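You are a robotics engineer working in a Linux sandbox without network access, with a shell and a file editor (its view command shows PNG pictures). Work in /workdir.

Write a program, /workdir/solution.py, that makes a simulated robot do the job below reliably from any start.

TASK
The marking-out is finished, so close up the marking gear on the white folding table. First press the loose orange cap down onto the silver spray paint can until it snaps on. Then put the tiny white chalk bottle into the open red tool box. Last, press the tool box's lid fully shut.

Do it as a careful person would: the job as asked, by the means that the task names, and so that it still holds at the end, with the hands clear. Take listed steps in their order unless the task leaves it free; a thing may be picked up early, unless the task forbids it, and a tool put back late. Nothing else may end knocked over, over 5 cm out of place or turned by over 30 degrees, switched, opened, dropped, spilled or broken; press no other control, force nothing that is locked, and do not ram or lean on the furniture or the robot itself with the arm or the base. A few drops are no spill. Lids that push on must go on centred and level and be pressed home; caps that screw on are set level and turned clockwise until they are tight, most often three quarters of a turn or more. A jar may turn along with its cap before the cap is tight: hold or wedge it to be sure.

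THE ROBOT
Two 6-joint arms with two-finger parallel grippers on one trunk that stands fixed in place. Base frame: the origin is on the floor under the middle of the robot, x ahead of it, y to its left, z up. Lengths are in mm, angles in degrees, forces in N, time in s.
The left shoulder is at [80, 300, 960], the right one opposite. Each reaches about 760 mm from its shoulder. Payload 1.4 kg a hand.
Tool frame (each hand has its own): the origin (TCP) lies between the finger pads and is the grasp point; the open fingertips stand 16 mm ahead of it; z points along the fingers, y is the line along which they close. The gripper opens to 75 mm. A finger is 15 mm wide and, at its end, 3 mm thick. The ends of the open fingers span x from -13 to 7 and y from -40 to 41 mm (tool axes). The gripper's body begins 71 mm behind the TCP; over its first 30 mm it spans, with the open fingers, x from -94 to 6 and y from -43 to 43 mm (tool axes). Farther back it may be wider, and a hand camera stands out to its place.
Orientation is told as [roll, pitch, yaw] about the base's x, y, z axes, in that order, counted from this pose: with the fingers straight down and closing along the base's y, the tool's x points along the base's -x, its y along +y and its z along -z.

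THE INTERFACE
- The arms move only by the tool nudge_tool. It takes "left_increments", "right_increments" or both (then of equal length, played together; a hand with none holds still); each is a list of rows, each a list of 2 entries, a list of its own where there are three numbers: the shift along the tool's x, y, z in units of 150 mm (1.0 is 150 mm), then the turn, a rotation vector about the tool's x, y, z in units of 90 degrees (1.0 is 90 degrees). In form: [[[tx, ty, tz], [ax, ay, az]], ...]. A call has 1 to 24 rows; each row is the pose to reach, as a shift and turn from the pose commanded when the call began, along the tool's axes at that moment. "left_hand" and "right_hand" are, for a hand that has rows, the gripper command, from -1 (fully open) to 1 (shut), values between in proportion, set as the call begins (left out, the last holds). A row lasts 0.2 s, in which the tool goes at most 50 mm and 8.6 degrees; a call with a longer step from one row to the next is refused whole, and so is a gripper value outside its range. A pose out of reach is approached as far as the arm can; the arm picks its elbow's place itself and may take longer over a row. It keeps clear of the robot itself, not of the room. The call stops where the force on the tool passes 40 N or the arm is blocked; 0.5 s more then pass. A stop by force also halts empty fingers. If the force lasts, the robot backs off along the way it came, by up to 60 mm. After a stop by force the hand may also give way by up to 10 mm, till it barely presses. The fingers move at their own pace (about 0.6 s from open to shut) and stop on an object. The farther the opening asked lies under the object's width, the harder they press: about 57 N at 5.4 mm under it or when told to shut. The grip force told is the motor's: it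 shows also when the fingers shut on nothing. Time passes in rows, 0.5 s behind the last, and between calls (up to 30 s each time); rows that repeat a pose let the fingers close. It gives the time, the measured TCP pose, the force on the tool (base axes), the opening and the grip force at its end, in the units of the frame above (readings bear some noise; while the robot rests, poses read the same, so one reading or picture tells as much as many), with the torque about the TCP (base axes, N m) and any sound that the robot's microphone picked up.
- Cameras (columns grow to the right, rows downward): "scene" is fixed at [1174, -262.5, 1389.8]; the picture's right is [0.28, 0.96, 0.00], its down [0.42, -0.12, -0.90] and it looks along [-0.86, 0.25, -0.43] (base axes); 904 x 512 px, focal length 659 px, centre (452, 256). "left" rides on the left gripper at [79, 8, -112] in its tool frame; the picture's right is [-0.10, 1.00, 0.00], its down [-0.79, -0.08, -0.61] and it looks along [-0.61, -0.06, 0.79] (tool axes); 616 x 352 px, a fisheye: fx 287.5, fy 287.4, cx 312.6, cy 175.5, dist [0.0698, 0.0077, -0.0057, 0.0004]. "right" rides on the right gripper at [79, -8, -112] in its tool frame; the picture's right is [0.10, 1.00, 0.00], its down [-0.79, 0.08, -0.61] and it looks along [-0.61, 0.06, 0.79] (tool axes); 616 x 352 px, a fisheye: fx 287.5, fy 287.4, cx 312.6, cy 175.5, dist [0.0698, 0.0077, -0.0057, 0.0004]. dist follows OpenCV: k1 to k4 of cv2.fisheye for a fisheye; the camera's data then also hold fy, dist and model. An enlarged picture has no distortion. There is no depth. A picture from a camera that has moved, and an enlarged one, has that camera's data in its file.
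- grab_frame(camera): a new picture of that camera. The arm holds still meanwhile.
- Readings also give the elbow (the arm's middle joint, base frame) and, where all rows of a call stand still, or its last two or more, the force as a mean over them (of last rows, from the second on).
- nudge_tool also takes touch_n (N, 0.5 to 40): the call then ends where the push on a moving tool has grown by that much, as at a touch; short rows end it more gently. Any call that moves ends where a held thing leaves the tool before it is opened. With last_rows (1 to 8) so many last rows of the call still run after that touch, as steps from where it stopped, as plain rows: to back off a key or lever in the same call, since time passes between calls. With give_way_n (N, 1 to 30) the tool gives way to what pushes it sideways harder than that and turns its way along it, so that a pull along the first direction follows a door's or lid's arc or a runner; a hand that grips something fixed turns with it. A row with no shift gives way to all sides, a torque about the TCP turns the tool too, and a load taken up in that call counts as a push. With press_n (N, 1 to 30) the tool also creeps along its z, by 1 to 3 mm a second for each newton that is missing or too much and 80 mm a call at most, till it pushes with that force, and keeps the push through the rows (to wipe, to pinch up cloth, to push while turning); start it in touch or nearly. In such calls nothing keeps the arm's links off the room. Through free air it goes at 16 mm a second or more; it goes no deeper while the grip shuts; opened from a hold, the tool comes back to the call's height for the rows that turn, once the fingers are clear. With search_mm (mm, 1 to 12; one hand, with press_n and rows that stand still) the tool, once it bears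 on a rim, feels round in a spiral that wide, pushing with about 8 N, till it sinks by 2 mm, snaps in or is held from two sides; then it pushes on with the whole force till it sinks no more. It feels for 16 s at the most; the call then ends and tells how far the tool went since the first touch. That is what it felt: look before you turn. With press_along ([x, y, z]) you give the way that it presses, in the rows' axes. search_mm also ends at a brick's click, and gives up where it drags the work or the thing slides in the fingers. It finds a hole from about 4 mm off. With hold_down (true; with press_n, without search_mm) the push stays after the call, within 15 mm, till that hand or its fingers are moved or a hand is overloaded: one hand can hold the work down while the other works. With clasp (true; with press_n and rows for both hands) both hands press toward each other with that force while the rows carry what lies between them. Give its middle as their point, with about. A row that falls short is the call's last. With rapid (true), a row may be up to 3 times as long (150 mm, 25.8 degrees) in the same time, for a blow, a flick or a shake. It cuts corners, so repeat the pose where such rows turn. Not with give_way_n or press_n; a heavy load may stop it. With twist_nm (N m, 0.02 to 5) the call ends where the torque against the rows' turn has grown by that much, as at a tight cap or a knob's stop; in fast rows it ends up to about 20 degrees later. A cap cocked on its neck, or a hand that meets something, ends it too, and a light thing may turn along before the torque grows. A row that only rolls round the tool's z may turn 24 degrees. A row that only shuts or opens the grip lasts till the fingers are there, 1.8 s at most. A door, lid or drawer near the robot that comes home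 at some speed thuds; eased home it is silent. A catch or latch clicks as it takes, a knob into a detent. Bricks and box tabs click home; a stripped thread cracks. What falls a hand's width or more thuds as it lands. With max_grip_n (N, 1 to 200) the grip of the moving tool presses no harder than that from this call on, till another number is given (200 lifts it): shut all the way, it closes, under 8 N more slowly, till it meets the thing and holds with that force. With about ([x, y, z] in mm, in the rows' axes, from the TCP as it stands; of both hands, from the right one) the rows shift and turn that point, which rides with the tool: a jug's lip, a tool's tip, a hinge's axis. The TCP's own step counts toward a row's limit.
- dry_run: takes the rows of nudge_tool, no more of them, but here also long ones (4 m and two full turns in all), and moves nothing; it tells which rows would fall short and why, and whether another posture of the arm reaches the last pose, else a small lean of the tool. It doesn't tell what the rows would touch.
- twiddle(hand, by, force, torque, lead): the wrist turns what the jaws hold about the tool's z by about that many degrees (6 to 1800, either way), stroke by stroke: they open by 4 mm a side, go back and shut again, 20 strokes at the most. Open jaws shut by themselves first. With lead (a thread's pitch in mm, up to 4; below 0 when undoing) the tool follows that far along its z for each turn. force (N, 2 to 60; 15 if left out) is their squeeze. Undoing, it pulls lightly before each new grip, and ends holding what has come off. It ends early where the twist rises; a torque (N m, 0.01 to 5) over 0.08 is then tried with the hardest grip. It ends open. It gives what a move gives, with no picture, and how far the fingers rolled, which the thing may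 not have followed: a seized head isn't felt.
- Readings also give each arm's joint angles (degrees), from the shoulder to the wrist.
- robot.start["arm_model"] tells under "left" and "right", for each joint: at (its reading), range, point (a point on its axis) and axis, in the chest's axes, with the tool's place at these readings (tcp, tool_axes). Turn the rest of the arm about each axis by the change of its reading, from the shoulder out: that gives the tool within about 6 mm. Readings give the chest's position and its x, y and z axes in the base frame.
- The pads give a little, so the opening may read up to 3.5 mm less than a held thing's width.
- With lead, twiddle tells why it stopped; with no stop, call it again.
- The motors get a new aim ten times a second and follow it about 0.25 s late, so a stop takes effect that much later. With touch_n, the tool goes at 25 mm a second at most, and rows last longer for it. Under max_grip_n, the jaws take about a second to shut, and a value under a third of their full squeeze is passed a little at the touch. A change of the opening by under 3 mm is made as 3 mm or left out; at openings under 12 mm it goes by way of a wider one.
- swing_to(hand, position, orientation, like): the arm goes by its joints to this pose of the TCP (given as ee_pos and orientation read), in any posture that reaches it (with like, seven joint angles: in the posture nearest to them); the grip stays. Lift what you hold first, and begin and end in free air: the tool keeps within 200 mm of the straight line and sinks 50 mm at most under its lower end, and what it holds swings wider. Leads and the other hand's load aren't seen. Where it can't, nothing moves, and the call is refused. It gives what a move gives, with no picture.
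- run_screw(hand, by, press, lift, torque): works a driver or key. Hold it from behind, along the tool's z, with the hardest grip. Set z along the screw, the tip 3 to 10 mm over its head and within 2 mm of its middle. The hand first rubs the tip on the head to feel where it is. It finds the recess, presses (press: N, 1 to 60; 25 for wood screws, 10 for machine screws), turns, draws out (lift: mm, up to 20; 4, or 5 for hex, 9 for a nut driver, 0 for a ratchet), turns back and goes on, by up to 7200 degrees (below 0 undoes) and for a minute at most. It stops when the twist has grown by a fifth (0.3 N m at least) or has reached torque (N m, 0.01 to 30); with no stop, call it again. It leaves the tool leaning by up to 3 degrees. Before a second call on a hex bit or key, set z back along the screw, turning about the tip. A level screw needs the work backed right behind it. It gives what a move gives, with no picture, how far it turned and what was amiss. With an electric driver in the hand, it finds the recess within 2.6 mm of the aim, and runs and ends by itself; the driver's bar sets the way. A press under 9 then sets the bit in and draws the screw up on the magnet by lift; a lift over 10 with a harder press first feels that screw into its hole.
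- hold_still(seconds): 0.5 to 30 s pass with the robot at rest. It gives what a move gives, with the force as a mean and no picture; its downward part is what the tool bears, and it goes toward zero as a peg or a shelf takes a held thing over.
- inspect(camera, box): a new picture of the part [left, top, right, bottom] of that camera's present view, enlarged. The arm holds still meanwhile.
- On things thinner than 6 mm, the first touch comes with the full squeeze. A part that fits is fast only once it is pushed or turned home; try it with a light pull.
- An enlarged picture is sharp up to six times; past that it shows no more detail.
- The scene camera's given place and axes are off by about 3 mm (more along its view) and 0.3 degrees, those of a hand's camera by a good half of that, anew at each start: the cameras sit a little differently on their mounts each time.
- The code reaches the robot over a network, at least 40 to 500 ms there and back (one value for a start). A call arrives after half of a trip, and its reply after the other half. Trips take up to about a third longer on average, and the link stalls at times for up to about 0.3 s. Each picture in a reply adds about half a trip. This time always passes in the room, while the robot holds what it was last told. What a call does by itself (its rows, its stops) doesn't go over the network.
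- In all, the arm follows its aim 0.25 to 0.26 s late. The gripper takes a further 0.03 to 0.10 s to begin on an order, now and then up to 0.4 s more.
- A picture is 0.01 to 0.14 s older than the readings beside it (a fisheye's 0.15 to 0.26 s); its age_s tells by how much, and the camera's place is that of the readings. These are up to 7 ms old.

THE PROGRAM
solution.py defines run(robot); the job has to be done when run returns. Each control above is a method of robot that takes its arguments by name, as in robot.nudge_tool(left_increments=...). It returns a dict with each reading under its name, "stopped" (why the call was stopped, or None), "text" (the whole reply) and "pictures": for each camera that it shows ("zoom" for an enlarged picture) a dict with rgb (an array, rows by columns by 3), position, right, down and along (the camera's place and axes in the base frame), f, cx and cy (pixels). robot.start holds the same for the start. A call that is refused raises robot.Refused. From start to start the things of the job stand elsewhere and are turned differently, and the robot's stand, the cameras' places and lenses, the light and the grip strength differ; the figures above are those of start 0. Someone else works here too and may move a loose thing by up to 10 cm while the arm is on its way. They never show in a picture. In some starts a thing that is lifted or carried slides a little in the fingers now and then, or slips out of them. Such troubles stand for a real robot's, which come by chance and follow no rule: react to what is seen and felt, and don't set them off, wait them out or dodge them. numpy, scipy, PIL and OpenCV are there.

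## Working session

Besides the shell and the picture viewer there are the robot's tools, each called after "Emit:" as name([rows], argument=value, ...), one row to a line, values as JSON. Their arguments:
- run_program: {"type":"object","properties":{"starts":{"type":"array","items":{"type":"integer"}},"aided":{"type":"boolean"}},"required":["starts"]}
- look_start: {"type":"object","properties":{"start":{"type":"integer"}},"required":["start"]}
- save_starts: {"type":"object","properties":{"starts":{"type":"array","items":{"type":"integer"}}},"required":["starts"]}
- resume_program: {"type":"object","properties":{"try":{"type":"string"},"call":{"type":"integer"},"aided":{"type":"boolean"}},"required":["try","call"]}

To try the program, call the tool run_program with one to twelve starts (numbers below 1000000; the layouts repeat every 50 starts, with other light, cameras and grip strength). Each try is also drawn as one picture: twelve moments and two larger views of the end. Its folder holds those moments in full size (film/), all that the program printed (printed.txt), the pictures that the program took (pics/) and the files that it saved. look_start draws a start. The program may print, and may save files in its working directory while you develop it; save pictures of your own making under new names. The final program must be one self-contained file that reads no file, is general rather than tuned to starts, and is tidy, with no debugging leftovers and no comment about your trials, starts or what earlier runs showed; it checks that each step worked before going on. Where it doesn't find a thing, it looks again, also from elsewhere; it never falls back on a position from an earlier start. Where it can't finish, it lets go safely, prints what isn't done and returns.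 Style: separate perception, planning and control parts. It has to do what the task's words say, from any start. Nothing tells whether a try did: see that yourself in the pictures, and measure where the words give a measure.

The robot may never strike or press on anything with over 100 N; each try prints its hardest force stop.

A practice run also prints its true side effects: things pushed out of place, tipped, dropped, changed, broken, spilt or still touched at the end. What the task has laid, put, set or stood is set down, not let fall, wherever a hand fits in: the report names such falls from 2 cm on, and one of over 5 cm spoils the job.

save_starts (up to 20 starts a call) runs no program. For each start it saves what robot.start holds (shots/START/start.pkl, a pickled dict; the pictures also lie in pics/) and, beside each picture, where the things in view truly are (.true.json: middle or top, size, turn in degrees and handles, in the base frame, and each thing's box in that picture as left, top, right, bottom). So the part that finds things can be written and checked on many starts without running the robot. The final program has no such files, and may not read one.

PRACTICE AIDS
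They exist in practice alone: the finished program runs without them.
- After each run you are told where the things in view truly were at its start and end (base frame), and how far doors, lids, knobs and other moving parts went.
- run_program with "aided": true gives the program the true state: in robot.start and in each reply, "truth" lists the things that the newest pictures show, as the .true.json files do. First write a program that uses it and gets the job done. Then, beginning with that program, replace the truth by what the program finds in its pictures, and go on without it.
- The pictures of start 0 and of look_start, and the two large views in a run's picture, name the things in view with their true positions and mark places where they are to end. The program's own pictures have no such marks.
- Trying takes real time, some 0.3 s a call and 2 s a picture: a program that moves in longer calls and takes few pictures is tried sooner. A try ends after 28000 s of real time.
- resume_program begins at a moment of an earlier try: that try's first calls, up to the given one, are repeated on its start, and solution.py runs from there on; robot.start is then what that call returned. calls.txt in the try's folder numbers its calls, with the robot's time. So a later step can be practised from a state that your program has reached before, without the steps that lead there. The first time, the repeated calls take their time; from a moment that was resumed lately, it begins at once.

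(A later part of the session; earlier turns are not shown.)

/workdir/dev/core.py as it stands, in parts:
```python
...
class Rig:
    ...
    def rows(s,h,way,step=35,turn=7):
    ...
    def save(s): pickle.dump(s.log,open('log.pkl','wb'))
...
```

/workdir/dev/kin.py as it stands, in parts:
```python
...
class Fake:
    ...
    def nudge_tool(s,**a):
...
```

Emit:
run_program(starts=[30,31,32,33,34,35,36,37,38,39])

```text
start 30: the program ran to its end; ended at 254 s after 148 calls; force stops 0; side effects: none; picture: runs/038_start30/film.png
truly, at the start (base frame, mm): marking paint can middle [405.0, 25.0, 842.0], turned -24.0 degrees; chalk bottle middle [277.0, -11.0, 777.0], turned 84.0 degrees; tool box middle [618.0, -42.0, 801.0], turned -97.0 degrees; tool box lid middle [791.0, -63.0, 957.0], turned to 105.0 degrees (shut 0.0, open 105.0); delivery note middle [470.0, 340.0, 740.0], its own corners [[396.0, 181.0, 740.0], [602.0, 225.0, 740.0], [544.0, 499.0, 740.0], [338.0, 455.0, 740.0]], 100% lying open; marking paint cap middle [310.0, 100.0, 768.0], turned 0.0 degrees; travel mug lid middle [650.0, 465.0, 938.0], turned 0.0 degrees; travel mug middle [650.0, 465.0, 833.0], turned 0.0 degrees; white screw carton middle [522.0, -515.0, 875.0], turned -4.0 degrees
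truly, at the end (base frame, mm): marking paint can middle [405.0, 25.0, 842.0], turned -23.0 degrees; tool box middle [622.0, -43.0, 801.0], turned -96.0 degrees; tool box lid middle [621.0, -43.0, 907.0], turned to -0.0 degrees (shut 0.0, open 105.0); marking paint cap middle [405.0, 25.0, 933.0], turned 9.0 degrees; white screw carton middle [522.0, -515.0, 875.0], turned -4.0 degrees; delivery note middle [470.0, 340.0, 740.0], its own corners [[396.0, 181.0, 740.0], [602.0, 225.0, 740.0], [544.0, 499.0, 740.0], [338.0, 455.0, 740.0]], 100% lying open; travel mug lid middle [650.0, 465.0, 938.0], turned 0.0 degrees
truly, parts that move: tool box lid turns from 0 (shut) to 105 (open) degrees: 105 at the start, -0 to 105 on the way, -0 at the end; orange carton back flap turns from 0 (shut) to 200 (open) degrees: 118 at the start, 118 to 118 on the way, 118 at the end; orange carton right flap turns from 0 (shut) to 200 (open) degrees: 128.1 at the start, 128.1 to 128.1 on the way, 128.1 at the end; site radio tuning dial turns from 0 (shut) to 180 (open) degrees: 0 at the start, 0 to 0 on the way, 0 at the end

start 31: the program ran to its end; ended at 258 s after 146 calls; force stops 0; side effects: none; picture: runs/038_start31/film.png
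truly, at the start (base frame, mm): marking paint can middle [360.0, 50.0, 842.0], turned 60.0 degrees; chalk bottle middle [282.0, -46.0, 777.0], turned 82.0 degrees; tool box middle [530.0, -40.0, 801.0], turned -90.0 degrees; tool box lid middle [705.0, -40.0, 957.0], turned to 105.0 degrees (shut 0.0, open 105.0); delivery note middle [420.0, 340.0, 740.0], its own corners [[346.0, 181.0, 740.0], [552.0, 225.0, 740.0], [494.0, 499.0, 740.0], [288.0, 455.0, 740.0]], 100% lying open; travel mug lid middle [600.0, 465.0, 938.0], turned 0.0 degrees; marking paint cap middle [260.0, 100.0, 768.0], turned 0.0 degrees; travel mug middle [600.0, 465.0, 833.0], turned 0.0 degrees; white screw carton middle [472.0, -515.0, 875.0], turned -4.0 degrees; site radio volume dial middle [814.0, -217.0, 838.0], turned to 0.0 degrees (shut 0.0, open 120.0); anchor box middle [810.0, 220.0, 777.0], turned -12.0 degrees; orange carton back flap middle [744.0, -490.0, 918.0], turned to 118.0 degrees (shut 0.0, open 200.0); folding plan table middle [578.0, 667.0, 370.0], turned 0.0 degrees
truly, at the end (base frame, mm): marking paint can middle [360.0, 50.0, 842.0], turned 60.0 degrees; tool box middle [532.0, -40.0, 801.0], turned -91.0 degrees; tool box lid middle [531.0, -40.0, 907.0], turned to -0.0 degrees (shut 0.0, open 105.0); marking paint cap middle [360.0, 50.0, 933.0], turned -29.0 degrees; white screw carton middle [472.0, -515.0, 875.0], turned -4.0 degrees; delivery note middle [420.0, 340.0, 740.0], its own corners [[346.0, 181.0, 740.0], [552.0, 225.0, 740.0], [494.0, 499.0, 740.0], [288.0, 455.0, 740.0]], 100% lying open; travel mug lid middle [600.0, 465.0, 938.0], turned 0.0 degrees; travel mug middle [600.0, 465.0, 833.0], turned 0.0 degrees
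truly, parts that move: tool box lid turns from 0 (shut) to 105 (open) degrees: 105 at the start, -0 to 105 on the way, -0 at the end; site radio volume dial turns from 0 (shut) to 120 (open) degrees: 0 at the start, 0 to 0 on the way, 0 at the end; orange carton back flap turns from 0 (shut) to 200 (open) degrees: 118 at the start, 118 to 118 on the way, 118 at the end; site radio tuning dial turns from 0 (shut) to 180 (open) degrees: 0 at the start, 0 to 0 on the way, 0 at the end

start 32: the program ran to its end; ended at 281 s after 194 calls; force stops 0; side effects: none; picture: runs/038_start32/film.png
truly, at the start (base frame, mm): marking paint can middle [424.0, -66.0, 842.0], turned -88.0 degrees; chalk bottle middle [361.0, -165.0, 777.0], turned -149.0 degrees; tool box middle [580.0, -90.0, 801.0], turned -90.0 degrees; tool box lid middle [755.0, -90.0, 957.0], turned to 105.0 degrees (shut 0.0, open 105.0); delivery note middle [470.0, 290.0, 740.0], its own corners [[396.0, 131.0, 740.0], [602.0, 175.0, 740.0], [544.0, 449.0, 740.0], [338.0, 405.0, 740.0]], 100% lying open; travel mug lid middle [650.0, 415.0, 938.0], turned 0.0 degrees; travel mug middle [650.0, 415.0, 833.0], turned 0.0 degrees; marking paint cap middle [310.0, 50.0, 768.0], turned 0.0 degrees; white screw carton middle [522.0, -565.0, 875.0], turned -4.0 degrees; folding plan table middle [628.0, 617.0, 370.0], turned 0.0 degrees
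truly, at the end (base frame, mm): marking paint can middle [424.0, -66.0, 842.0], turned -88.0 degrees; tool box middle [578.0, -90.0, 801.0], turned -91.0 degrees; tool box lid middle [577.0, -90.0, 907.0], turned to -0.0 degrees (shut 0.0, open 105.0); marking paint cap middle [424.0, -66.0, 933.0], turned -30.0 degrees; delivery note middle [470.0, 290.0, 740.0], its own corners [[396.0, 131.0, 740.0], [602.0, 175.0, 740.0], [544.0, 449.0, 740.0], [338.0, 405.0, 740.0]], 100% lying open; white screw carton middle [522.0, -565.0, 875.0], turned -4.0 degrees; travel mug lid middle [650.0, 415.0, 938.0], turned 0.0 degrees
truly, parts that move: tool box lid turns from 0 (shut) to 105 (open) degrees: 105 at the start, -0 to 105 on the way, -0 at the end; orange carton back flap turns from 0 (shut) to 200 (open) degrees: 118 at the start, 118 to 118 on the way, 118 at the end; site radio tuning dial turns from 0 (shut) to 180 (open) degrees: 0 at the start, 0 to 0 on the way, 0 at the end; site radio volume dial turns from 0 (shut) to 120 (open) degrees: 0 at the start, 0 to 0 on the way, 0 at the end
cap_can: the cap did not snap on

start 33: the program ran to its end; ended at 251 s after 156 calls; force stops 0; side effects: none; picture: runs/038_start33/film.png
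truly, at the start (base frame, mm): marking paint can middle [400.0, 12.0, 842.0], turned -16.0 degrees; chalk bottle middle [422.0, -96.0, 777.0], turned 3.0 degrees; tool box middle [580.0, -40.0, 801.0], turned -90.0 degrees; tool box lid middle [755.0, -40.0, 957.0], turned to 105.0 degrees (shut 0.0, open 105.0); delivery note middle [470.0, 340.0, 740.0], its own corners [[396.0, 181.0, 740.0], [602.0, 225.0, 740.0], [544.0, 499.0, 740.0], [338.0, 455.0, 740.0]], 100% lying open; marking paint cap middle [310.0, 100.0, 768.0], turned 0.0 degrees; travel mug lid middle [650.0, 465.0, 938.0], turned 0.0 degrees; travel mug middle [650.0, 465.0, 833.0], turned 0.0 degrees; white screw carton middle [522.0, -515.0, 875.0], turned -4.0 degrees
truly, at the end (base frame, mm): marking paint can middle [400.0, 12.0, 842.0], turned -16.0 degrees; tool box middle [580.0, -40.0, 801.0], turned -90.0 degrees; tool box lid middle [579.0, -40.0, 907.0], turned to -0.0 degrees (shut 0.0, open 105.0); marking paint cap middle [400.0, 12.0, 933.0], turned -7.0 degrees; delivery note middle [470.0, 340.0, 740.0], its own corners [[396.0, 181.0, 740.0], [602.0, 225.0, 740.0], [544.0, 499.0, 740.0], [338.0, 455.0, 740.0]], 100% lying open; white screw carton middle [522.0, -515.0, 875.0], turned -4.0 degrees; travel mug lid middle [650.0, 465.0, 938.0], turned 0.0 degrees
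truly, parts that move: tool box lid turns from 0 (shut) to 105 (open) degrees: 105 at the start, -0 to 105 on the way, -0 at the end; site radio volume dial turns from 0 (shut) to 120 (open) degrees: 0 at the start, 0 to 0 on the way, 0 at the end; site radio tuning dial turns from 0 (shut) to 180 (open) degrees: 0 at the start, 0 to 0 on the way, 0 at the end; orange carton back flap turns from 0 (shut) to 200 (open) degrees: 118 at the start, 118 to 118 on the way, 118 at the end

start 34: the program ran to its end; ended at 269 s after 159 calls; force stops 0; side effects: none; picture: runs/038_start34/film.png
truly, at the start (base frame, mm): marking paint can middle [360.0, 70.0, 842.0], turned 0.0 degrees; chalk bottle middle [298.0, -38.0, 777.0], turned 27.0 degrees; tool box middle [535.0, -84.0, 801.0], turned -82.0 degrees; tool box lid middle [708.0, -61.0, 957.0], turned to 105.0 degrees (shut 0.0, open 105.0); delivery note middle [420.0, 290.0, 740.0], its own corners [[346.0, 131.0, 740.0], [552.0, 175.0, 740.0], [494.0, 449.0, 740.0], [288.0, 405.0, 740.0]], 100% lying open; travel mug lid middle [600.0, 415.0, 938.0], turned 0.0 degrees; travel mug middle [600.0, 415.0, 833.0], turned 0.0 degrees; white screw carton middle [472.0, -565.0, 875.0], turned -4.0 degrees; marking paint cap middle [260.0, 50.0, 768.0], turned 0.0 degrees; folding plan table middle [578.0, 617.0, 370.0], turned 0.0 degrees; orange carton back flap middle [744.0, -540.0, 918.0], turned to 118.0 degrees (shut 0.0, open 200.0); anchor box middle [810.0, 170.0, 777.0], turned -12.0 degrees
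truly, at the end (base frame, mm): marking paint can middle [360.0, 70.0, 842.0], turned 0.0 degrees; tool box middle [537.0, -83.0, 801.0], turned -82.0 degrees; tool box lid middle [536.0, -83.0, 907.0], turned to -0.0 degrees (shut 0.0, open 105.0); marking paint cap middle [360.0, 70.0, 933.0], turned 45.0 degrees; delivery note middle [420.0, 290.0, 740.0], its own corners [[346.0, 131.0, 740.0], [552.0, 175.0, 740.0], [494.0, 449.0, 740.0], [288.0, 405.0, 740.0]], 100% lying open; travel mug lid middle [600.0, 415.0, 938.0], turned 0.0 degrees; white screw carton middle [472.0, -565.0, 875.0], turned -4.0 degrees; travel mug middle [600.0, 415.0, 833.0], turned 0.0 degrees
truly, parts that move: tool box lid turns from 0 (shut) to 105 (open) degrees: 105 at the start, -0 to 105 on the way, -0 at the end; orange carton back flap turns from 0 (shut) to 200 (open) degrees: 118 at the start, 118 to 118 on the way, 118 at the end; site radio volume dial turns from 0 (shut) to 120 (open) degrees: 0 at the start, 0 to 0 on the way, 0 at the end; site radio tuning dial turns from 0 (shut) to 180 (open) degrees: 0 at the start, 0 to 0 on the way, 0 at the end
shut_lid: the right hand was stopped: stopped in row 17 (right hand): the held thing left the tool; the commanded pose is now the measured one

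start 35: the program ran to its end; ended at 249 s after 156 calls; force stops 0; side effects: none; picture: runs/038_start35/film.png
truly, at the start (base frame, mm): marking paint can middle [364.0, 66.0, 842.0], turned -49.0 degrees; chalk bottle middle [230.0, -143.0, 777.0], turned 93.0 degrees; tool box middle [584.0, -41.0, 801.0], turned -87.0 degrees; tool box lid middle [758.0, -32.0, 957.0], turned to 105.0 degrees (shut 0.0, open 105.0); delivery note middle [420.0, 340.0, 740.0], its own corners [[346.0, 181.0, 740.0], [552.0, 225.0, 740.0], [494.0, 499.0, 740.0], [288.0, 455.0, 740.0]], 100% lying open; travel mug lid middle [600.0, 465.0, 938.0], turned 0.0 degrees; travel mug middle [600.0, 465.0, 833.0], turned 0.0 degrees; marking paint cap middle [260.0, 100.0, 768.0], turned 0.0 degrees; white screw carton middle [472.0, -515.0, 875.0], turned -4.0 degrees; anchor box middle [810.0, 220.0, 777.0], turned -12.0 degrees; orange carton back flap middle [744.0, -490.0, 918.0], turned to 118.0 degrees (shut 0.0, open 200.0); folding plan table middle [578.0, 667.0, 370.0], turned 0.0 degrees
truly, at the end (base frame, mm): marking paint can middle [364.0, 65.0, 842.0], turned -49.0 degrees; chalk bottle middle [547.0, -171.0, 781.0], turned 8.0 degrees; tool box middle [583.0, -41.0, 801.0], turned -87.0 degrees; tool box lid middle [582.0, -41.0, 907.0], turned to -0.0 degrees (shut 0.0, open 105.0); marking paint cap middle [364.0, 65.0, 933.0], turned -29.0 degrees; white screw carton middle [472.0, -515.0, 875.0], turned -4.0 degrees; delivery note middle [420.0, 340.0, 740.0], its own corners [[346.0, 181.0, 740.0], [552.0, 225.0, 740.0], [494.0, 499.0, 740.0], [288.0, 455.0, 740.0]], 100% lying open; travel mug lid middle [600.0, 465.0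, 938.0], turned 0.0 degrees; travel mug middle [600.0, 465.0, 833.0], turned 0.0 degrees
truly, parts that move: tool box lid turns from 0 (shut) to 105 (open) degrees: 105 at the start, -0 to 105 on the way, -0 at the end; orange carton back flap turns from 0 (shut) to 200 (open) degrees: 118 at the start, 118 to 118 on the way, 118 at the end; site radio tuning dial turns from 0 (shut) to 180 (open) degrees: 0 at the start, 0 to 0 on the way, 0 at the end; orange carton right flap turns from 0 (shut) to 200 (open) degrees: 128.1 at the start, 128.1 to 128.1 on the way, 128.1 at the end; site radio volume dial turns from 0 (shut) to 120 (open) degrees: -0 at the start, -0 to -0 on the way, 0 at the end

start 36: the program ran to its end; ended at 252 s after 147 calls; force stops 0; side effects: none; picture: runs/038_start36/film.png
truly, at the start (base frame, mm): marking paint can middle [351.0, 135.0, 842.0], turned -116.0 degrees; chalk bottle middle [257.0, -55.0, 777.0], turned -72.0 degrees; tool box middle [530.0, -40.0, 801.0], turned -90.0 degrees; tool box lid middle [705.0, -40.0, 957.0], turned to 105.0 degrees (shut 0.0, open 105.0); delivery note middle [420.0, 340.0, 740.0], its own corners [[346.0, 181.0, 740.0], [552.0, 225.0, 740.0], [494.0, 499.0, 740.0], [288.0, 455.0, 740.0]], 100% lying open; travel mug lid middle [600.0, 465.0, 938.0], turned 0.0 degrees; travel mug middle [600.0, 465.0, 833.0], turned 0.0 degrees; marking paint cap middle [260.0, 100.0, 768.0], turned 0.0 degrees; white screw carton middle [472.0, -515.0, 875.0], turned -4.0 degrees; anchor box middle [810.0, 220.0, 777.0], turned -12.0 degrees; folding plan table middle [578.0, 667.0, 370.0], turned 0.0 degrees; orange carton back flap middle [744.0, -490.0, 918.0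], turned to 118.0 degrees (shut 0.0, open 200.0)
truly, at the end (base frame, mm): marking paint can middle [351.0, 135.0, 842.0], turned -116.0 degrees; tool box middle [530.0, -40.0, 801.0], turned -90.0 degrees; tool box lid middle [529.0, -40.0, 907.0], turned to -0.0 degrees (shut 0.0, open 105.0); marking paint cap middle [351.0, 135.0, 933.0], turned 46.0 degrees; white screw carton middle [472.0, -515.0, 875.0], turned -4.0 degrees; delivery note middle [420.0, 340.0, 740.0], its own corners [[346.0, 181.0, 740.0], [552.0, 225.0, 740.0], [494.0, 499.0, 740.0], [288.0, 455.0, 740.0]], 100% lying open; travel mug lid middle [600.0, 465.0, 938.0], turned 0.0 degrees; travel mug middle [600.0, 465.0, 833.0], turned 0.0 degrees
truly, parts that move: tool box lid turns from 0 (shut) to 105 (open) degrees: 105 at the start, -0 to 105 on the way, -0 at the end; orange carton back flap turns from 0 (shut) to 200 (open) degrees: 118 at the start, 118 to 118 on the way, 118 at the end; site radio tuning dial turns from 0 (shut) to 180 (open) degrees: 0 at the start, 0 to 0 on the way, 0 at the end; site radio volume dial turns from 0 (shut) to 120 (open) degrees: 0 at the start, 0 to 0 on the way, 0 at the end

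start 37: the program ran to its end; ended at 234 s after 149 calls; force stops 0; side effects: none; picture: runs/038_start37/film.png
truly, at the start (base frame, mm): marking paint can middle [358.0, 42.0, 842.0], turned 108.0 degrees; chalk bottle middle [338.0, -98.0, 777.0], turned -133.0 degrees; tool box middle [555.0, -37.0, 801.0], turned -101.0 degrees; tool box lid middle [727.0, -69.0, 957.0], turned to 105.0 degrees (shut 0.0, open 105.0); delivery note middle [420.0, 340.0, 740.0], its own corners [[346.0, 181.0, 740.0], [552.0, 225.0, 740.0], [494.0, 499.0, 740.0], [288.0, 455.0, 740.0]], 100% lying open; travel mug lid middle [600.0, 465.0, 938.0], turned 0.0 degrees; travel mug middle [600.0, 465.0, 833.0], turned 0.0 degrees; marking paint cap middle [260.0, 100.0, 768.0], turned 0.0 degrees; white screw carton middle [472.0, -515.0, 875.0], turned -4.0 degrees; site radio volume dial middle [814.0, -217.0, 838.0], turned to 0.0 degrees (shut 0.0, open 120.0); anchor box middle [810.0, 220.0, 777.0], turned -12.0 degrees; orange carton back flap middle [744.0, -490.0, 918.0], turned to 118.0 degrees (shut 0.0, open 200.0); folding plan table middle [578.0, 667.0, 370.0], turned 0.0 degrees
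truly, at the end (base frame, mm): marking paint can middle [359.0, 42.0, 842.0], turned 109.0 degrees; tool box middle [554.0, -37.0, 801.0], turned -101.0 degrees; tool box lid middle [553.0, -36.0, 907.0], turned to -0.0 degrees (shut 0.0, open 105.0); marking paint cap middle [359.0, 42.0, 933.0], turned -29.0 degrees; delivery note middle [420.0, 340.0, 740.0], its own corners [[346.0, 181.0, 740.0], [552.0, 225.0, 740.0], [494.0, 499.0, 740.0], [288.0, 455.0, 740.0]], 100% lying open; white screw carton middle [472.0, -515.0, 875.0], turned -4.0 degrees; travel mug lid middle [600.0, 465.0, 938.0], turned 0.0 degrees; travel mug middle [600.0, 465.0, 833.0], turned 0.0 degrees
truly, parts that move: tool box lid turns from 0 (shut) to 105 (open) degrees: 105 at the start, -0 to 105 on the way, -0 at the end; site radio volume dial turns from 0 (shut) to 120 (open) degrees: 0 at the start, 0 to 0 on the way, 0 at the end; orange carton back flap turns from 0 (shut) to 200 (open) degrees: 118 at the start, 118 to 118 on the way, 118 at the end; site radio tuning dial turns from 0 (shut) to 180 (open) degrees: 0 at the start, 0 to 0 on the way, 0 at the end

start 38: the program ran to its end; ended at 287 s after 166 calls; force stops 0; side effects: none; picture: runs/038_start38/film.png
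truly, at the start (base frame, mm): marking paint can middle [355.0, 111.0, 842.0], turned 39.0 degrees; chalk bottle middle [355.0, 31.0, 777.0], turned 93.0 degrees; tool box middle [530.0, 10.0, 801.0], turned -90.0 degrees; tool box lid middle [705.0, 10.0, 957.0], turned to 105.0 degrees (shut 0.0, open 105.0); delivery note middle [420.0, 390.0, 740.0], its own corners [[346.0, 231.0, 740.0], [552.0, 275.0, 740.0], [494.0, 549.0, 740.0], [288.0, 505.0, 740.0]], 100% lying open; marking paint cap middle [260.0, 150.0, 768.0], turned 0.0 degrees; white screw carton middle [472.0, -465.0, 875.0], turned -4.0 degrees; travel mug lid middle [600.0, 515.0, 938.0], turned 0.0 degrees; travel mug middle [600.0, 515.0, 833.0], turned 0.0 degrees; orange carton back flap middle [744.0, -440.0, 918.0], turned to 118.0 degrees (shut 0.0, open 200.0); anchor box middle [810.0, 270.0, 777.0], turned -12.0 degrees; small grey table middle [575.0, -570.0, 370.0], turned 0.0 degrees
truly, at the end (base frame, mm): marking paint can middle [355.0, 111.0, 842.0], turned 39.0 degrees; tool box middle [534.0, 10.0, 801.0], turned -89.0 degrees; tool box lid middle [533.0, 10.0, 907.0], turned to -0.0 degrees (shut 0.0, open 105.0); marking paint cap middle [355.0, 111.0, 933.0], turned -10.0 degrees; white screw carton middle [472.0, -465.0, 875.0], turned -4.0 degrees; delivery note middle [420.0, 390.0, 740.0], its own corners [[346.0, 231.0, 740.0], [552.0, 275.0, 740.0], [494.0, 549.0, 740.0], [288.0, 505.0, 740.0]], 100% lying open; travel mug lid middle [600.0, 515.0, 938.0], turned 0.0 degrees
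truly, parts that move: tool box lid turns from 0 (shut) to 105 (open) degrees: 105 at the start, -0 to 105 on the way, -0 at the end; orange carton back flap turns from 0 (shut) to 200 (open) degrees: 118 at the start, 118 to 118 on the way, 118 at the end; site radio tuning dial turns from 0 (shut) to 180 (open) degrees: 0 at the start, 0 to 0 on the way, 0 at the end; site radio volume dial turns from 0 (shut) to 120 (open) degrees: 0 at the start, 0 to 0 on the way, 0 at the end

start 39: the program ran to its end; ended at 257 s after 154 calls; force stops 0; side effects: none; picture: runs/038_start39/film.png
truly, at the start (base frame, mm): marking paint can middle [365.0, 50.0, 842.0], turned -110.0 degrees; chalk bottle middle [283.0, 2.0, 777.0], turned 84.0 degrees; tool box middle [548.0, -44.0, 801.0], turned -95.0 degrees; tool box lid middle [722.0, -60.0, 957.0], turned to 105.0 degrees (shut 0.0, open 105.0); delivery note middle [420.0, 340.0, 740.0], its own corners [[346.0, 181.0, 740.0], [552.0, 225.0, 740.0], [494.0, 499.0, 740.0], [288.0, 455.0, 740.0]], 100% lying open; travel mug lid middle [600.0, 465.0, 938.0], turned 0.0 degrees; marking paint cap middle [260.0, 100.0, 768.0], turned 0.0 degrees; travel mug middle [600.0, 465.0, 833.0], turned 0.0 degrees; white screw carton middle [472.0, -515.0, 875.0], turned -4.0 degrees; site radio volume dial middle [814.0, -217.0, 838.0], turned to 0.0 degrees (shut 0.0, open 120.0); anchor box middle [810.0, 220.0, 777.0], turned -12.0 degrees; orange carton back flap middle [744.0, -490.0, 918.0], turned to 118.0 degrees (shut 0.0, open 200.0); folding plan table middle [578.0, 667.0, 370.0], turned 0.0 degrees
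truly, at the end (base frame, mm): marking paint can middle [365.0, 50.0, 842.0], turned -110.0 degrees; tool box middle [547.0, -45.0, 801.0], turned -95.0 degrees; tool box lid middle [546.0, -45.0, 907.0], turned to -0.0 degrees (shut 0.0, open 105.0); marking paint cap middle [365.0, 50.0, 933.0], turned -29.0 degrees; white screw carton middle [472.0, -515.0, 875.0], turned -4.0 degrees; delivery note middle [420.0, 340.0, 740.0], its own corners [[346.0, 181.0, 740.0], [552.0, 225.0, 740.0], [494.0, 499.0, 740.0], [288.0, 455.0, 740.0]], 100% lying open; travel mug lid middle [600.0, 465.0, 938.0], turned 0.0 degrees; travel mug middle [600.0, 465.0, 833.0], turned 0.0 degrees
truly, parts that move: tool box lid turns from 0 (shut) to 105 (open) degrees: 105 at the start, -0 to 105 on the way, -0 at the end; site radio volume dial turns from 0 (shut) to 120 (open) degrees: 0 at the start, 0 to 0 on the way, 0 at the end; orange carton back flap turns from 0 (shut) to 200 (open) degrees: 118 at the start, 118 to 118 on the way, 118 at the end; site radio tuning dial turns from 0 (shut) to 180 (open) degrees: 0 at the start, 0 to 0 on the way, -0 at the end
shut_lid: the left hand was stopped: stopped in row 17 (left hand): the held thing left the tool; the commanded pose is now the measured one
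```

```bash
cd /workdir; cp solution.py solution_run038.py; cat > dev/sheet.py <<'E'
import sys,glob,os,re
from PIL import Image,ImageDraw
runs=sys.argv[2:]
tiles=[]
for r in runs:
    fs=sorted(glob.glob(f'runs/{r}/film/*'))
    print(r,[os.path.basename(f) for f in fs][:14])
    break
E
python dev/sheet.py x 038_start30; ls runs/038_start30/pics | grep png | tr '\n' ' '; echo; sed -n 85,150p runs/038_start30/calls.txt | tr '\n' ';'
```

```text
038_start30 ['00_0s.png', '01_20s.png', '02_59s.png', '03_70s.png', '04_86s.png', '05_97s.png', '06_129s.png', '07_162s.png', '08_182s.png', '09_206s.png', '10_232s.png', '11_254s.png']
000_left.png 000_right.png 000_scene.png 008_zoom.png 009_left.png 010_right.png 017_zoom.png 019_left.png 020_right.png 023_zoom.png 024_left.png 026_right.png 032_zoom.png 033_left.png 034_right.png 038_zoom.png 039_left.png 040_right.png 044_zoom.png 045_left.png 046_right.png 050_zoom.png 051_left.png 052_right.png 065_zoom.png 066_left.png 067_right.png 075_zoom.png 076_left.png 077_right.png 080_zoom.png 081_left.png 082_right.png 088_zoom.png 089_left.png 090_right.png 095_zoom.png 096_left.png 097_right.png 100_zoom.png 101_left.png 102_right.png 106_zoom.png 107_left.png 108_right.png 114_zoom.png 115_left.png 116_right.png 121_zoom.png 122_left.png 123_right.png 128_zoom.png 129_left.png 130_right.png 137_zoom.png 138_left.png 139_right.png 146_zoom.png 147_left.png 148_right.png 151_zoom.png 152_left.png 153_right.png 165_zoom.png 166_left.png 167_right.png 
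85 167.8 s inspect;86 167.9 s grab_frame;87 168.1 s grab_frame;88 170.8 s nudge_tool;89 171.7 s nudge_tool;90 171.8 s inspect;91 171.9 s grab_frame;92 172.1 s grab_frame;93 174.8 s nudge_tool;94 175.6 s nudge_tool;95 176.4 s nudge_tool;96 177.2 s nudge_tool;97 178.0 s nudge_tool;98 178.2 s inspect;99 178.3 s grab_frame;100 178.5 s grab_frame;101 182.0 s nudge_tool;102 183.9 s nudge_tool;103 185.5 s nudge_tool;104 185.6 s inspect;105 185.8 s grab_frame;106 185.9 s grab_frame;107 189.5 s nudge_tool;108 192.4 s nudge_tool;109 193.2 s nudge_tool;110 193.3 s inspect;111 193.5 s grab_frame;112 193.6 s grab_frame;113 196.8 s nudge_tool;114 197.6 s nudge_tool;115 198.4 s nudge_tool;116 202.1 s nudge_tool;117 205.8 s nudge_tool;118 205.9 s inspect;119 206.1 s grab_frame;120 206.2 s grab_frame;121 213.0 s nudge_tool;122 214.9 s nudge_tool;123 220.3 s nudge_tool;124 222.7 s nudge_tool;125 224.8 s nudge_tool;126 224.9 s inspect;127 225.1 s grab_frame;128 225.2 s grab_frame;129 229.3 s nudge_tool;130 231.5 s nudge_tool;131 231.7 s inspect;132 231.8 s grab_frame;133 232.0 s grab_frame;134 236.0 s nudge_tool;135 236.8 s nudge_tool;136 237.8 s nudge_tool;137 238.9 s nudge_tool;138 239.9 s nudge_tool;139 241.0 s nudge_tool;140 242.0 s nudge_tool;141 244.9 s nudge_tool;142 246.4 s nudge_tool;143 246.5 s inspect;144 246.6 s grab_frame;145 246.8 s grab_frame;146 249.6 s nudge_tool;147 252.9 s nudge_tool;148 253.7 s nudge_tool;
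```

```bash
cd /workdir; cat > dev/sheet.py <<'E'
import sys,glob,os
from PIL import Image,ImageDraw
out=sys.argv[1]; rows=[]
for spec in sys.argv[2:]:
    r,k=spec.split(':'); k=int(k)
    z=sorted(glob.glob(f'runs/{r}/pics/*_zoom.png')); l=sorted(glob.glob(f'runs/{r}/pics/*_left.png')); g=sorted(glob.glob(f'runs/{r}/pics/*_right.png'))
    t=Image.new('RGB',(880,252))
    for i,f in enumerate((l[k],g[k])):
        im=Image.open(f).convert('RGB').resize((440,252)); ImageDraw.Draw(im).text((3,3),r+' '+os.path.basename(f),fill=(255,255,0)); t.paste(im,(440*i,0))
    rows.append(t)
S=Image.new('RGB',(1760,252*((len(rows)+1)//2)))
for i,t in enumerate(rows): S.paste(t,(880*(i%2),252*(i//2)))
S.save(out)
E
python dev/sheet.py /tmp/sheet1.png 038_start30:-6 038_start31:-6 038_start32:-6 038_start33:-6 038_start34:-7 038_start35:-6 038_start36:-6 038_start37:-6 038_start38:-6 038_start39:-7
```

```text
(no output)
```

View /tmp/sheet1.png

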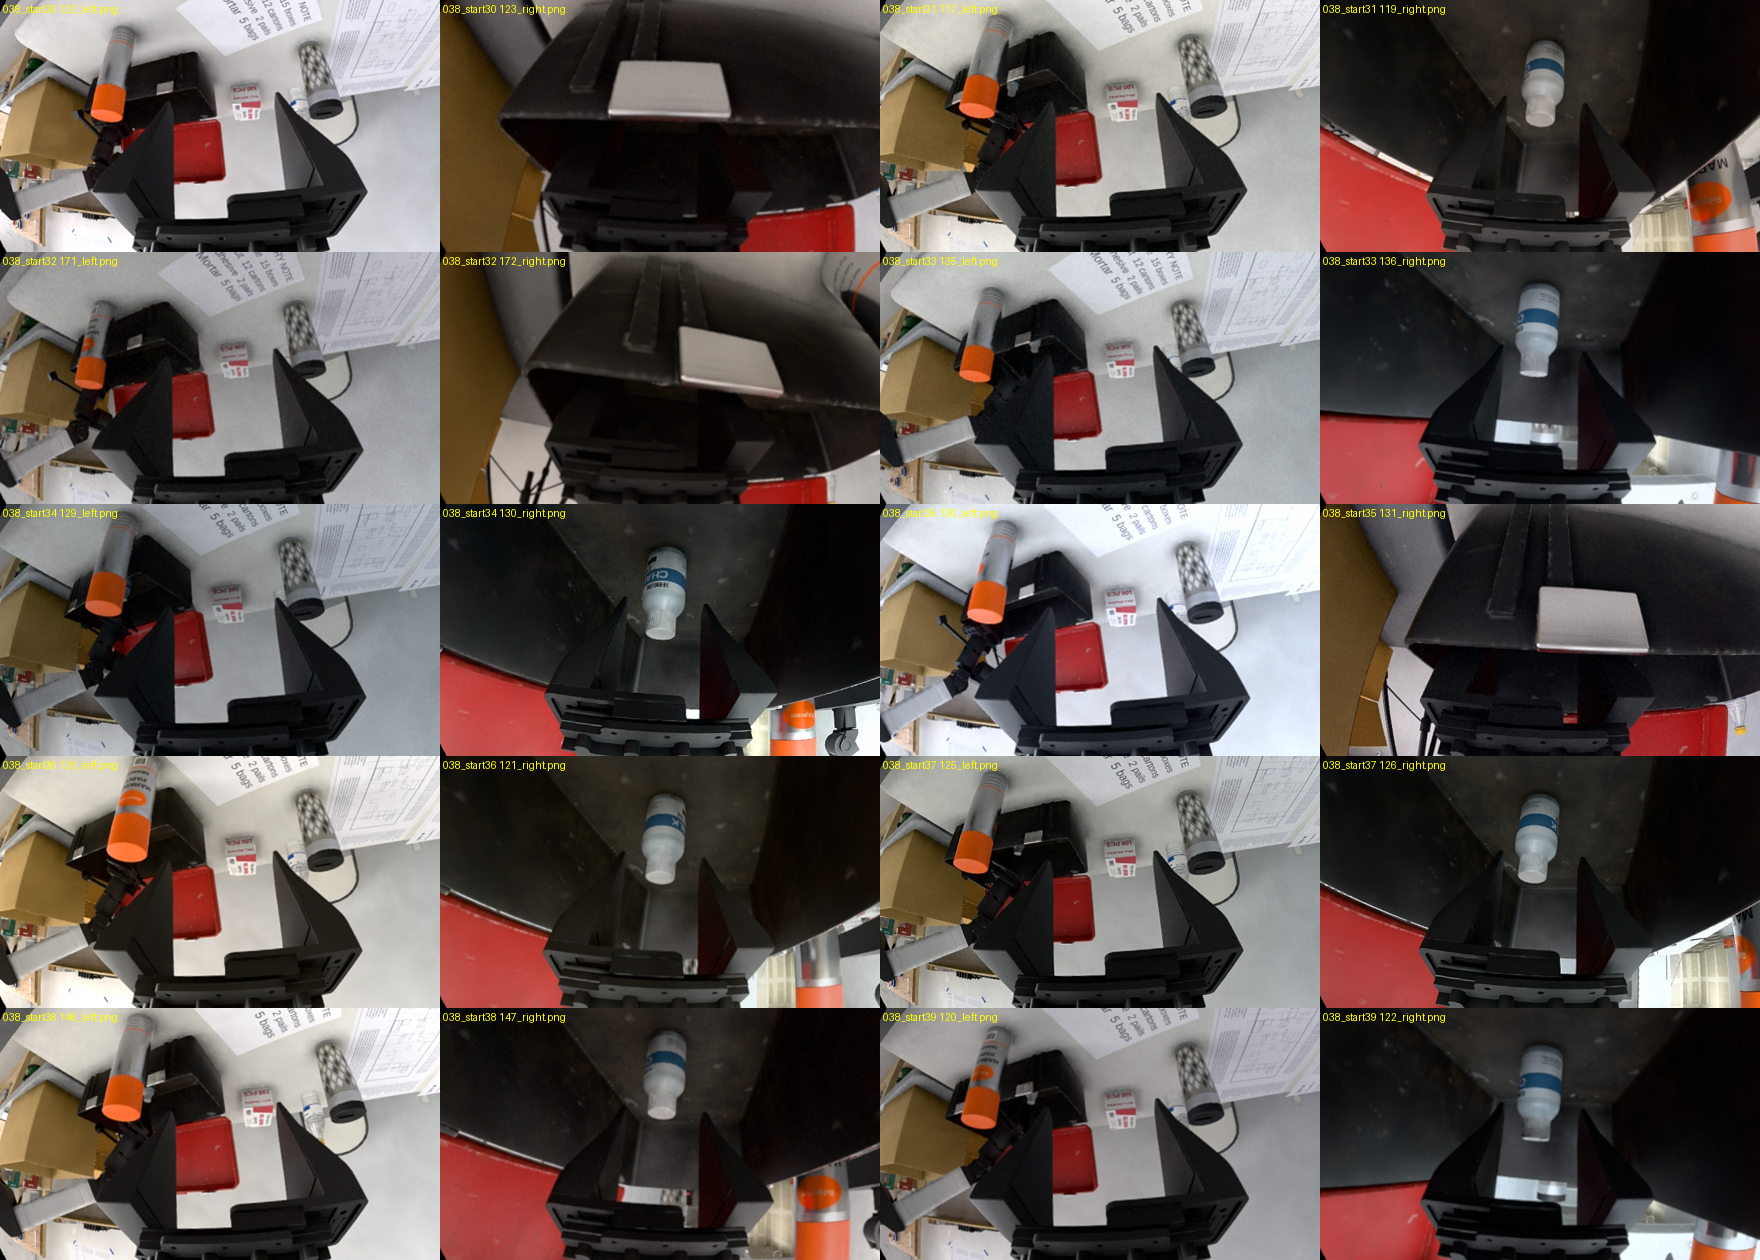

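```bash
cd /workdir; cat > solution.py <<'E'
def run(robot):
    seen = {}
    for cam in ('scene', 'left', 'right'):
        r = robot.grab_frame(camera=cam)
        for t in r['truth']: seen[t['name']] = t
    print(seen.get('chalk bottle'), seen.get('tool box'))
E
python dev/sheet.py /tmp/sheet2.png 038_start30:-7 038_start30:-5 038_start32:-7 038_start32:-5;  sed -n 40,110p runs/038_start32/calls.txt | tr '\n' ';' | sed 's/nudge_tool/n/g; s/grab_frame/g/g'
```

```text
40 90.3 s n;41 91.1 s n;42 91.9 s n;43 92.7 s n;44 92.8 s inspect;45 92.9 s g;46 93.0 s g;47 96.4 s n;48 97.2 s n;49 98.2 s n;50 99.2 s n;51 100.2 s n;52 101.2 s n;53 102.1 s n;54 103.1 s n;55 104.1 s n;56 105.1 s n;57 105.8 s n;58 109.2 s n;59 111.2 s n;60 112.0 s n;61 112.1 s inspect;62 112.2 s g;63 112.3 s g;64 116.4 s n;65 117.2 s n;66 117.3 s inspect;67 117.4 s g;68 117.5 s g;69 121.1 s n;70 121.9 s n;71 122.7 s n;72 124.8 s n;73 124.9 s inspect;74 125.0 s g;75 125.1 s g;76 128.0 s n;77 130.7 s n;78 133.1 s n;79 133.9 s n;80 133.9 s inspect;81 134.1 s g;82 134.2 s g;83 139.7 s n;84 145.1 s n;85 147.3 s n;86 148.1 s n;87 148.2 s inspect;88 148.3 s g;89 148.4 s g;90 152.2 s n;91 153.0 s n;92 153.8 s n;93 154.8 s n;94 155.5 s n;95 156.3 s n;96 157.1 s n;97 157.9 s n;98 159.9 s n;99 161.2 s n;100 161.3 s inspect;101 161.4 s g;102 161.5 s g;103 168.7 s n;104 171.8 s n;105 172.6 s n;106 172.7 s inspect;107 172.8 s g;108 172.9 s g;109 176.6 s n;110 177.3 s n;
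```

View /tmp/sheet2.png

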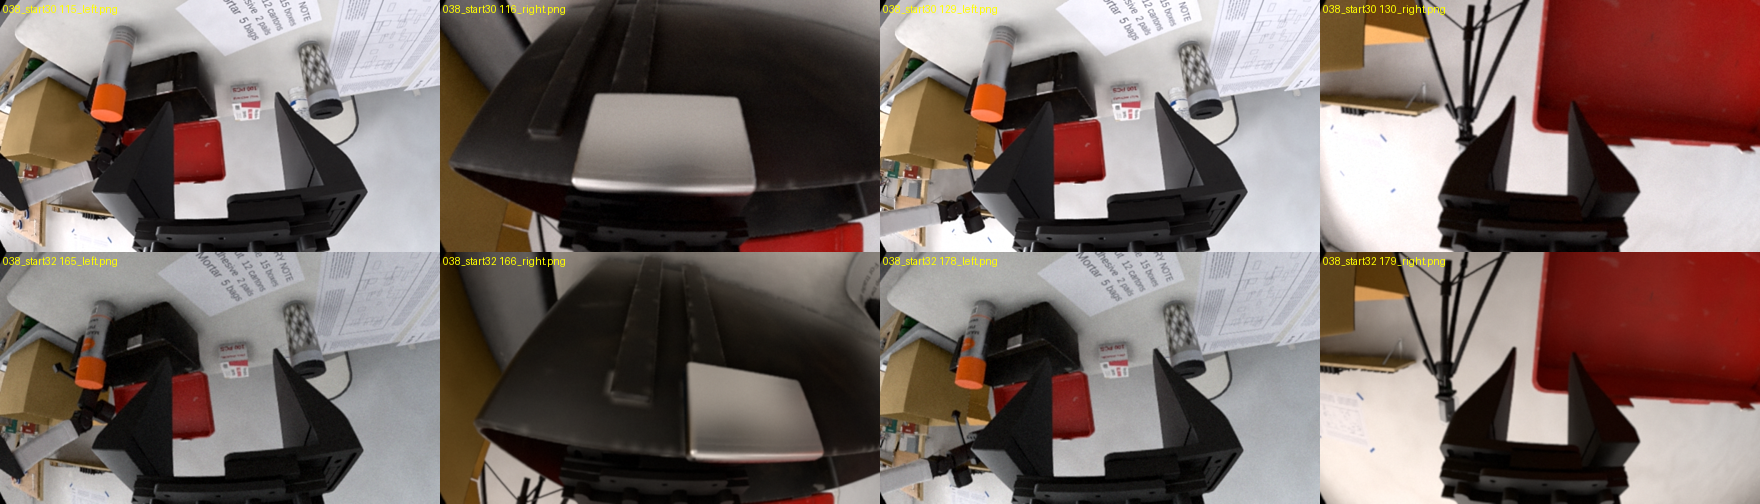

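```bash
cd /workdir; cat > solution.py <<'E'
import numpy as np
from scipy.spatial.transform import Rotation
def run(robot):
    r = robot.start
    R = Rotation.from_euler('xyz', r['right_orientation'], degrees=True).as_matrix() @ np.diag([-1., 1, -1])
    d = R.T @ np.array([0, 0, 200.])
    robot.nudge_tool(right_increments=[[(d * k / 10 / 150).tolist(), [0, 0, 0]] for k in range(1, 11)])
    robot.nudge_tool(right_increments=[[[0, 0, 0], [0, k * 7 / 90, 0]] for k in range(1, 5)])
    seen = {}
    for cam in ('scene', 'left', 'right'):
        r = robot.grab_frame(camera=cam)
        for t in r['truth']: seen[t['name']] = t
    print(seen.get('chalk bottle'), seen.get('tool box'))
E
sed -n 140,175p runs/038_start32/calls.txt | tr '\n' ';' | sed 's/nudge_tool/n/g; s/grab_frame/g/g'
```

```text
140 207.2 s n;141 208.0 s n;142 208.8 s n;143 208.8 s inspect;144 208.9 s g;145 209.1 s g;146 211.2 s n;147 212.4 s n;148 213.9 s n;149 214.0 s inspect;150 214.1 s g;151 214.2 s g;152 218.0 s n;153 221.2 s n;154 222.0 s n;155 222.1 s inspect;156 222.2 s g;157 222.4 s g;158 225.9 s n;159 226.7 s n;160 227.5 s n;161 231.0 s n;162 234.2 s n;163 234.4 s inspect;164 234.6 s g;165 234.7 s g;166 241.6 s n;167 242.6 s n;168 247.9 s n;169 250.3 s n;170 252.5 s n;171 252.6 s inspect;172 252.7 s g;173 252.8 s g;174 257.4 s n;175 259.6 s n;
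```

Emit:
resume_program(try="038_start30", call=106, aided=true)

```text
start 30: the program ran to its end; ended at 189 s after 5 calls; force stops 0; side effects: none; picture: runs/039_start30/film.png
truly, at the start (base frame, mm): marking paint can middle [405.0, 25.0, 842.0], turned -24.0 degrees; chalk bottle middle [277.0, -11.0, 777.0], turned 84.0 degrees; tool box middle [618.0, -42.0, 801.0], turned -97.0 degrees; tool box lid middle [791.0, -63.0, 957.0], turned to 105.0 degrees (shut 0.0, open 105.0); delivery note middle [470.0, 340.0, 740.0], its own corners [[396.0, 181.0, 740.0], [602.0, 225.0, 740.0], [544.0, 499.0, 740.0], [338.0, 455.0, 740.0]], 100% lying open; marking paint cap middle [310.0, 100.0, 768.0], turned 0.0 degrees; travel mug lid middle [650.0, 465.0, 938.0], turned 0.0 degrees; travel mug middle [650.0, 465.0, 833.0], turned 0.0 degrees; white screw carton middle [522.0, -515.0, 875.0], turned -4.0 degrees
truly, at the end (base frame, mm): marking paint can middle [405.0, 25.0, 842.0], turned -23.0 degrees; chalk bottle middle [554.0, -148.0, 781.0], turned -3.0 degrees; tool box middle [618.0, -42.0, 801.0], turned -97.0 degrees; tool box lid middle [791.0, -63.0, 957.0], turned to 105.0 degrees (shut 0.0, open 105.0); marking paint cap middle [405.0, 25.0, 933.0], turned 9.0 degrees; white screw carton middle [522.0, -515.0, 875.0], turned -4.0 degrees; delivery note middle [470.0, 340.0, 740.0], its own corners [[396.0, 181.0, 740.0], [602.0, 225.0, 740.0], [544.0, 499.0, 740.0], [338.0, 455.0, 740.0]], 100% lying open; site radio middle [900.0, -147.0, 782.0], turned 0.0 degrees; orange carton back flap middle [794.0, -490.0, 918.0], turned to 118.0 degrees (shut 0.0, open 200.0); travel mug lid middle [650.0, 465.0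, 938.0], turned 0.0 degrees; mobile phone middle [880.0, 30.0, 744.0], turned 75.0 degrees
truly, parts that move: tool box lid turns from 0 (shut) to 105 (open) degrees: 105 at the start, 105 to 105 on the way, 105 at the end; orange carton back flap turns from 0 (shut) to 200 (open) degrees: 118 at the start, 118 to 118 on the way, 118 at the end
{'name': 'chalk bottle', 'centre': [554.0, -148.0, 781.0], 'size': [34.0, 34.0, 75.0], 'yaw': -3.0, 'tilt': 0, 'foot_top_z': [744.0, 819.0]} {'name': 'tool box', 'centre': [618.0, -42.0, 801.0], 'size': [400.0, 208.0, 123.0], 'yaw': -97.0, 'tilt': 0, 'foot_top_z': [740.0, 863.0]}
```

Emit:
resume_program(try="038_start32", call=151, aided=true)

```text
start 32: the program ran to its end; ended at 218 s after 5 calls; force stops 0; side effects: none; picture: runs/040_start32/film.png
truly, at the start (base frame, mm): marking paint can middle [424.0, -66.0, 842.0], turned -88.0 degrees; chalk bottle middle [361.0, -165.0, 777.0], turned -149.0 degrees; tool box middle [580.0, -90.0, 801.0], turned -90.0 degrees; tool box lid middle [755.0, -90.0, 957.0], turned to 105.0 degrees (shut 0.0, open 105.0); delivery note middle [470.0, 290.0, 740.0], its own corners [[396.0, 131.0, 740.0], [602.0, 175.0, 740.0], [544.0, 449.0, 740.0], [338.0, 405.0, 740.0]], 100% lying open; travel mug lid middle [650.0, 415.0, 938.0], turned 0.0 degrees; travel mug middle [650.0, 415.0, 833.0], turned 0.0 degrees; marking paint cap middle [310.0, 50.0, 768.0], turned 0.0 degrees; white screw carton middle [522.0, -565.0, 875.0], turned -4.0 degrees; folding plan table middle [628.0, 617.0, 370.0], turned 0.0 degrees
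truly, at the end (base frame, mm): marking paint can middle [424.0, -66.0, 842.0], turned -88.0 degrees; chalk bottle middle [531.0, -221.0, 781.0], turned -133.0 degrees; tool box middle [580.0, -90.0, 801.0], turned -90.0 degrees; tool box lid middle [755.0, -90.0, 957.0], turned to 105.0 degrees (shut 0.0, open 105.0); marking paint cap middle [424.0, -66.0, 933.0], turned -30.0 degrees; white screw carton middle [522.0, -565.0, 875.0], turned -4.0 degrees; delivery note middle [470.0, 290.0, 740.0], its own corners [[396.0, 131.0, 740.0], [602.0, 175.0, 740.0], [544.0, 449.0, 740.0], [338.0, 405.0, 740.0]], 100% lying open; travel mug lid middle [650.0, 415.0, 938.0], turned 0.0 degrees; orange carton back flap middle [794.0, -540.0, 918.0], turned to 118.0 degrees (shut 0.0, open 200.0); site radio middle [900.0, -197.0, 782.0], turned 0.0 degrees
truly, parts that move: tool box lid turns from 0 (shut) to 105 (open) degrees: 105 at the start, 105 to 105 on the way, 105 at the end; orange carton back flap turns from 0 (shut) to 200 (open) degrees: 118 at the start, 118 to 118 on the way, 118 at the end
{'name': 'chalk bottle', 'centre': [531.0, -221.0, 781.0], 'size': [34.0, 34.0, 75.0], 'yaw': -133.0, 'tilt': 0, 'foot_top_z': [744.0, 819.0]} {'name': 'tool box', 'centre': [580.0, -90.0, 801.0], 'size': [400.0, 208.0, 123.0], 'yaw': -90.0, 'tilt': 0, 'foot_top_z': [740.0, 863.0]}
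```

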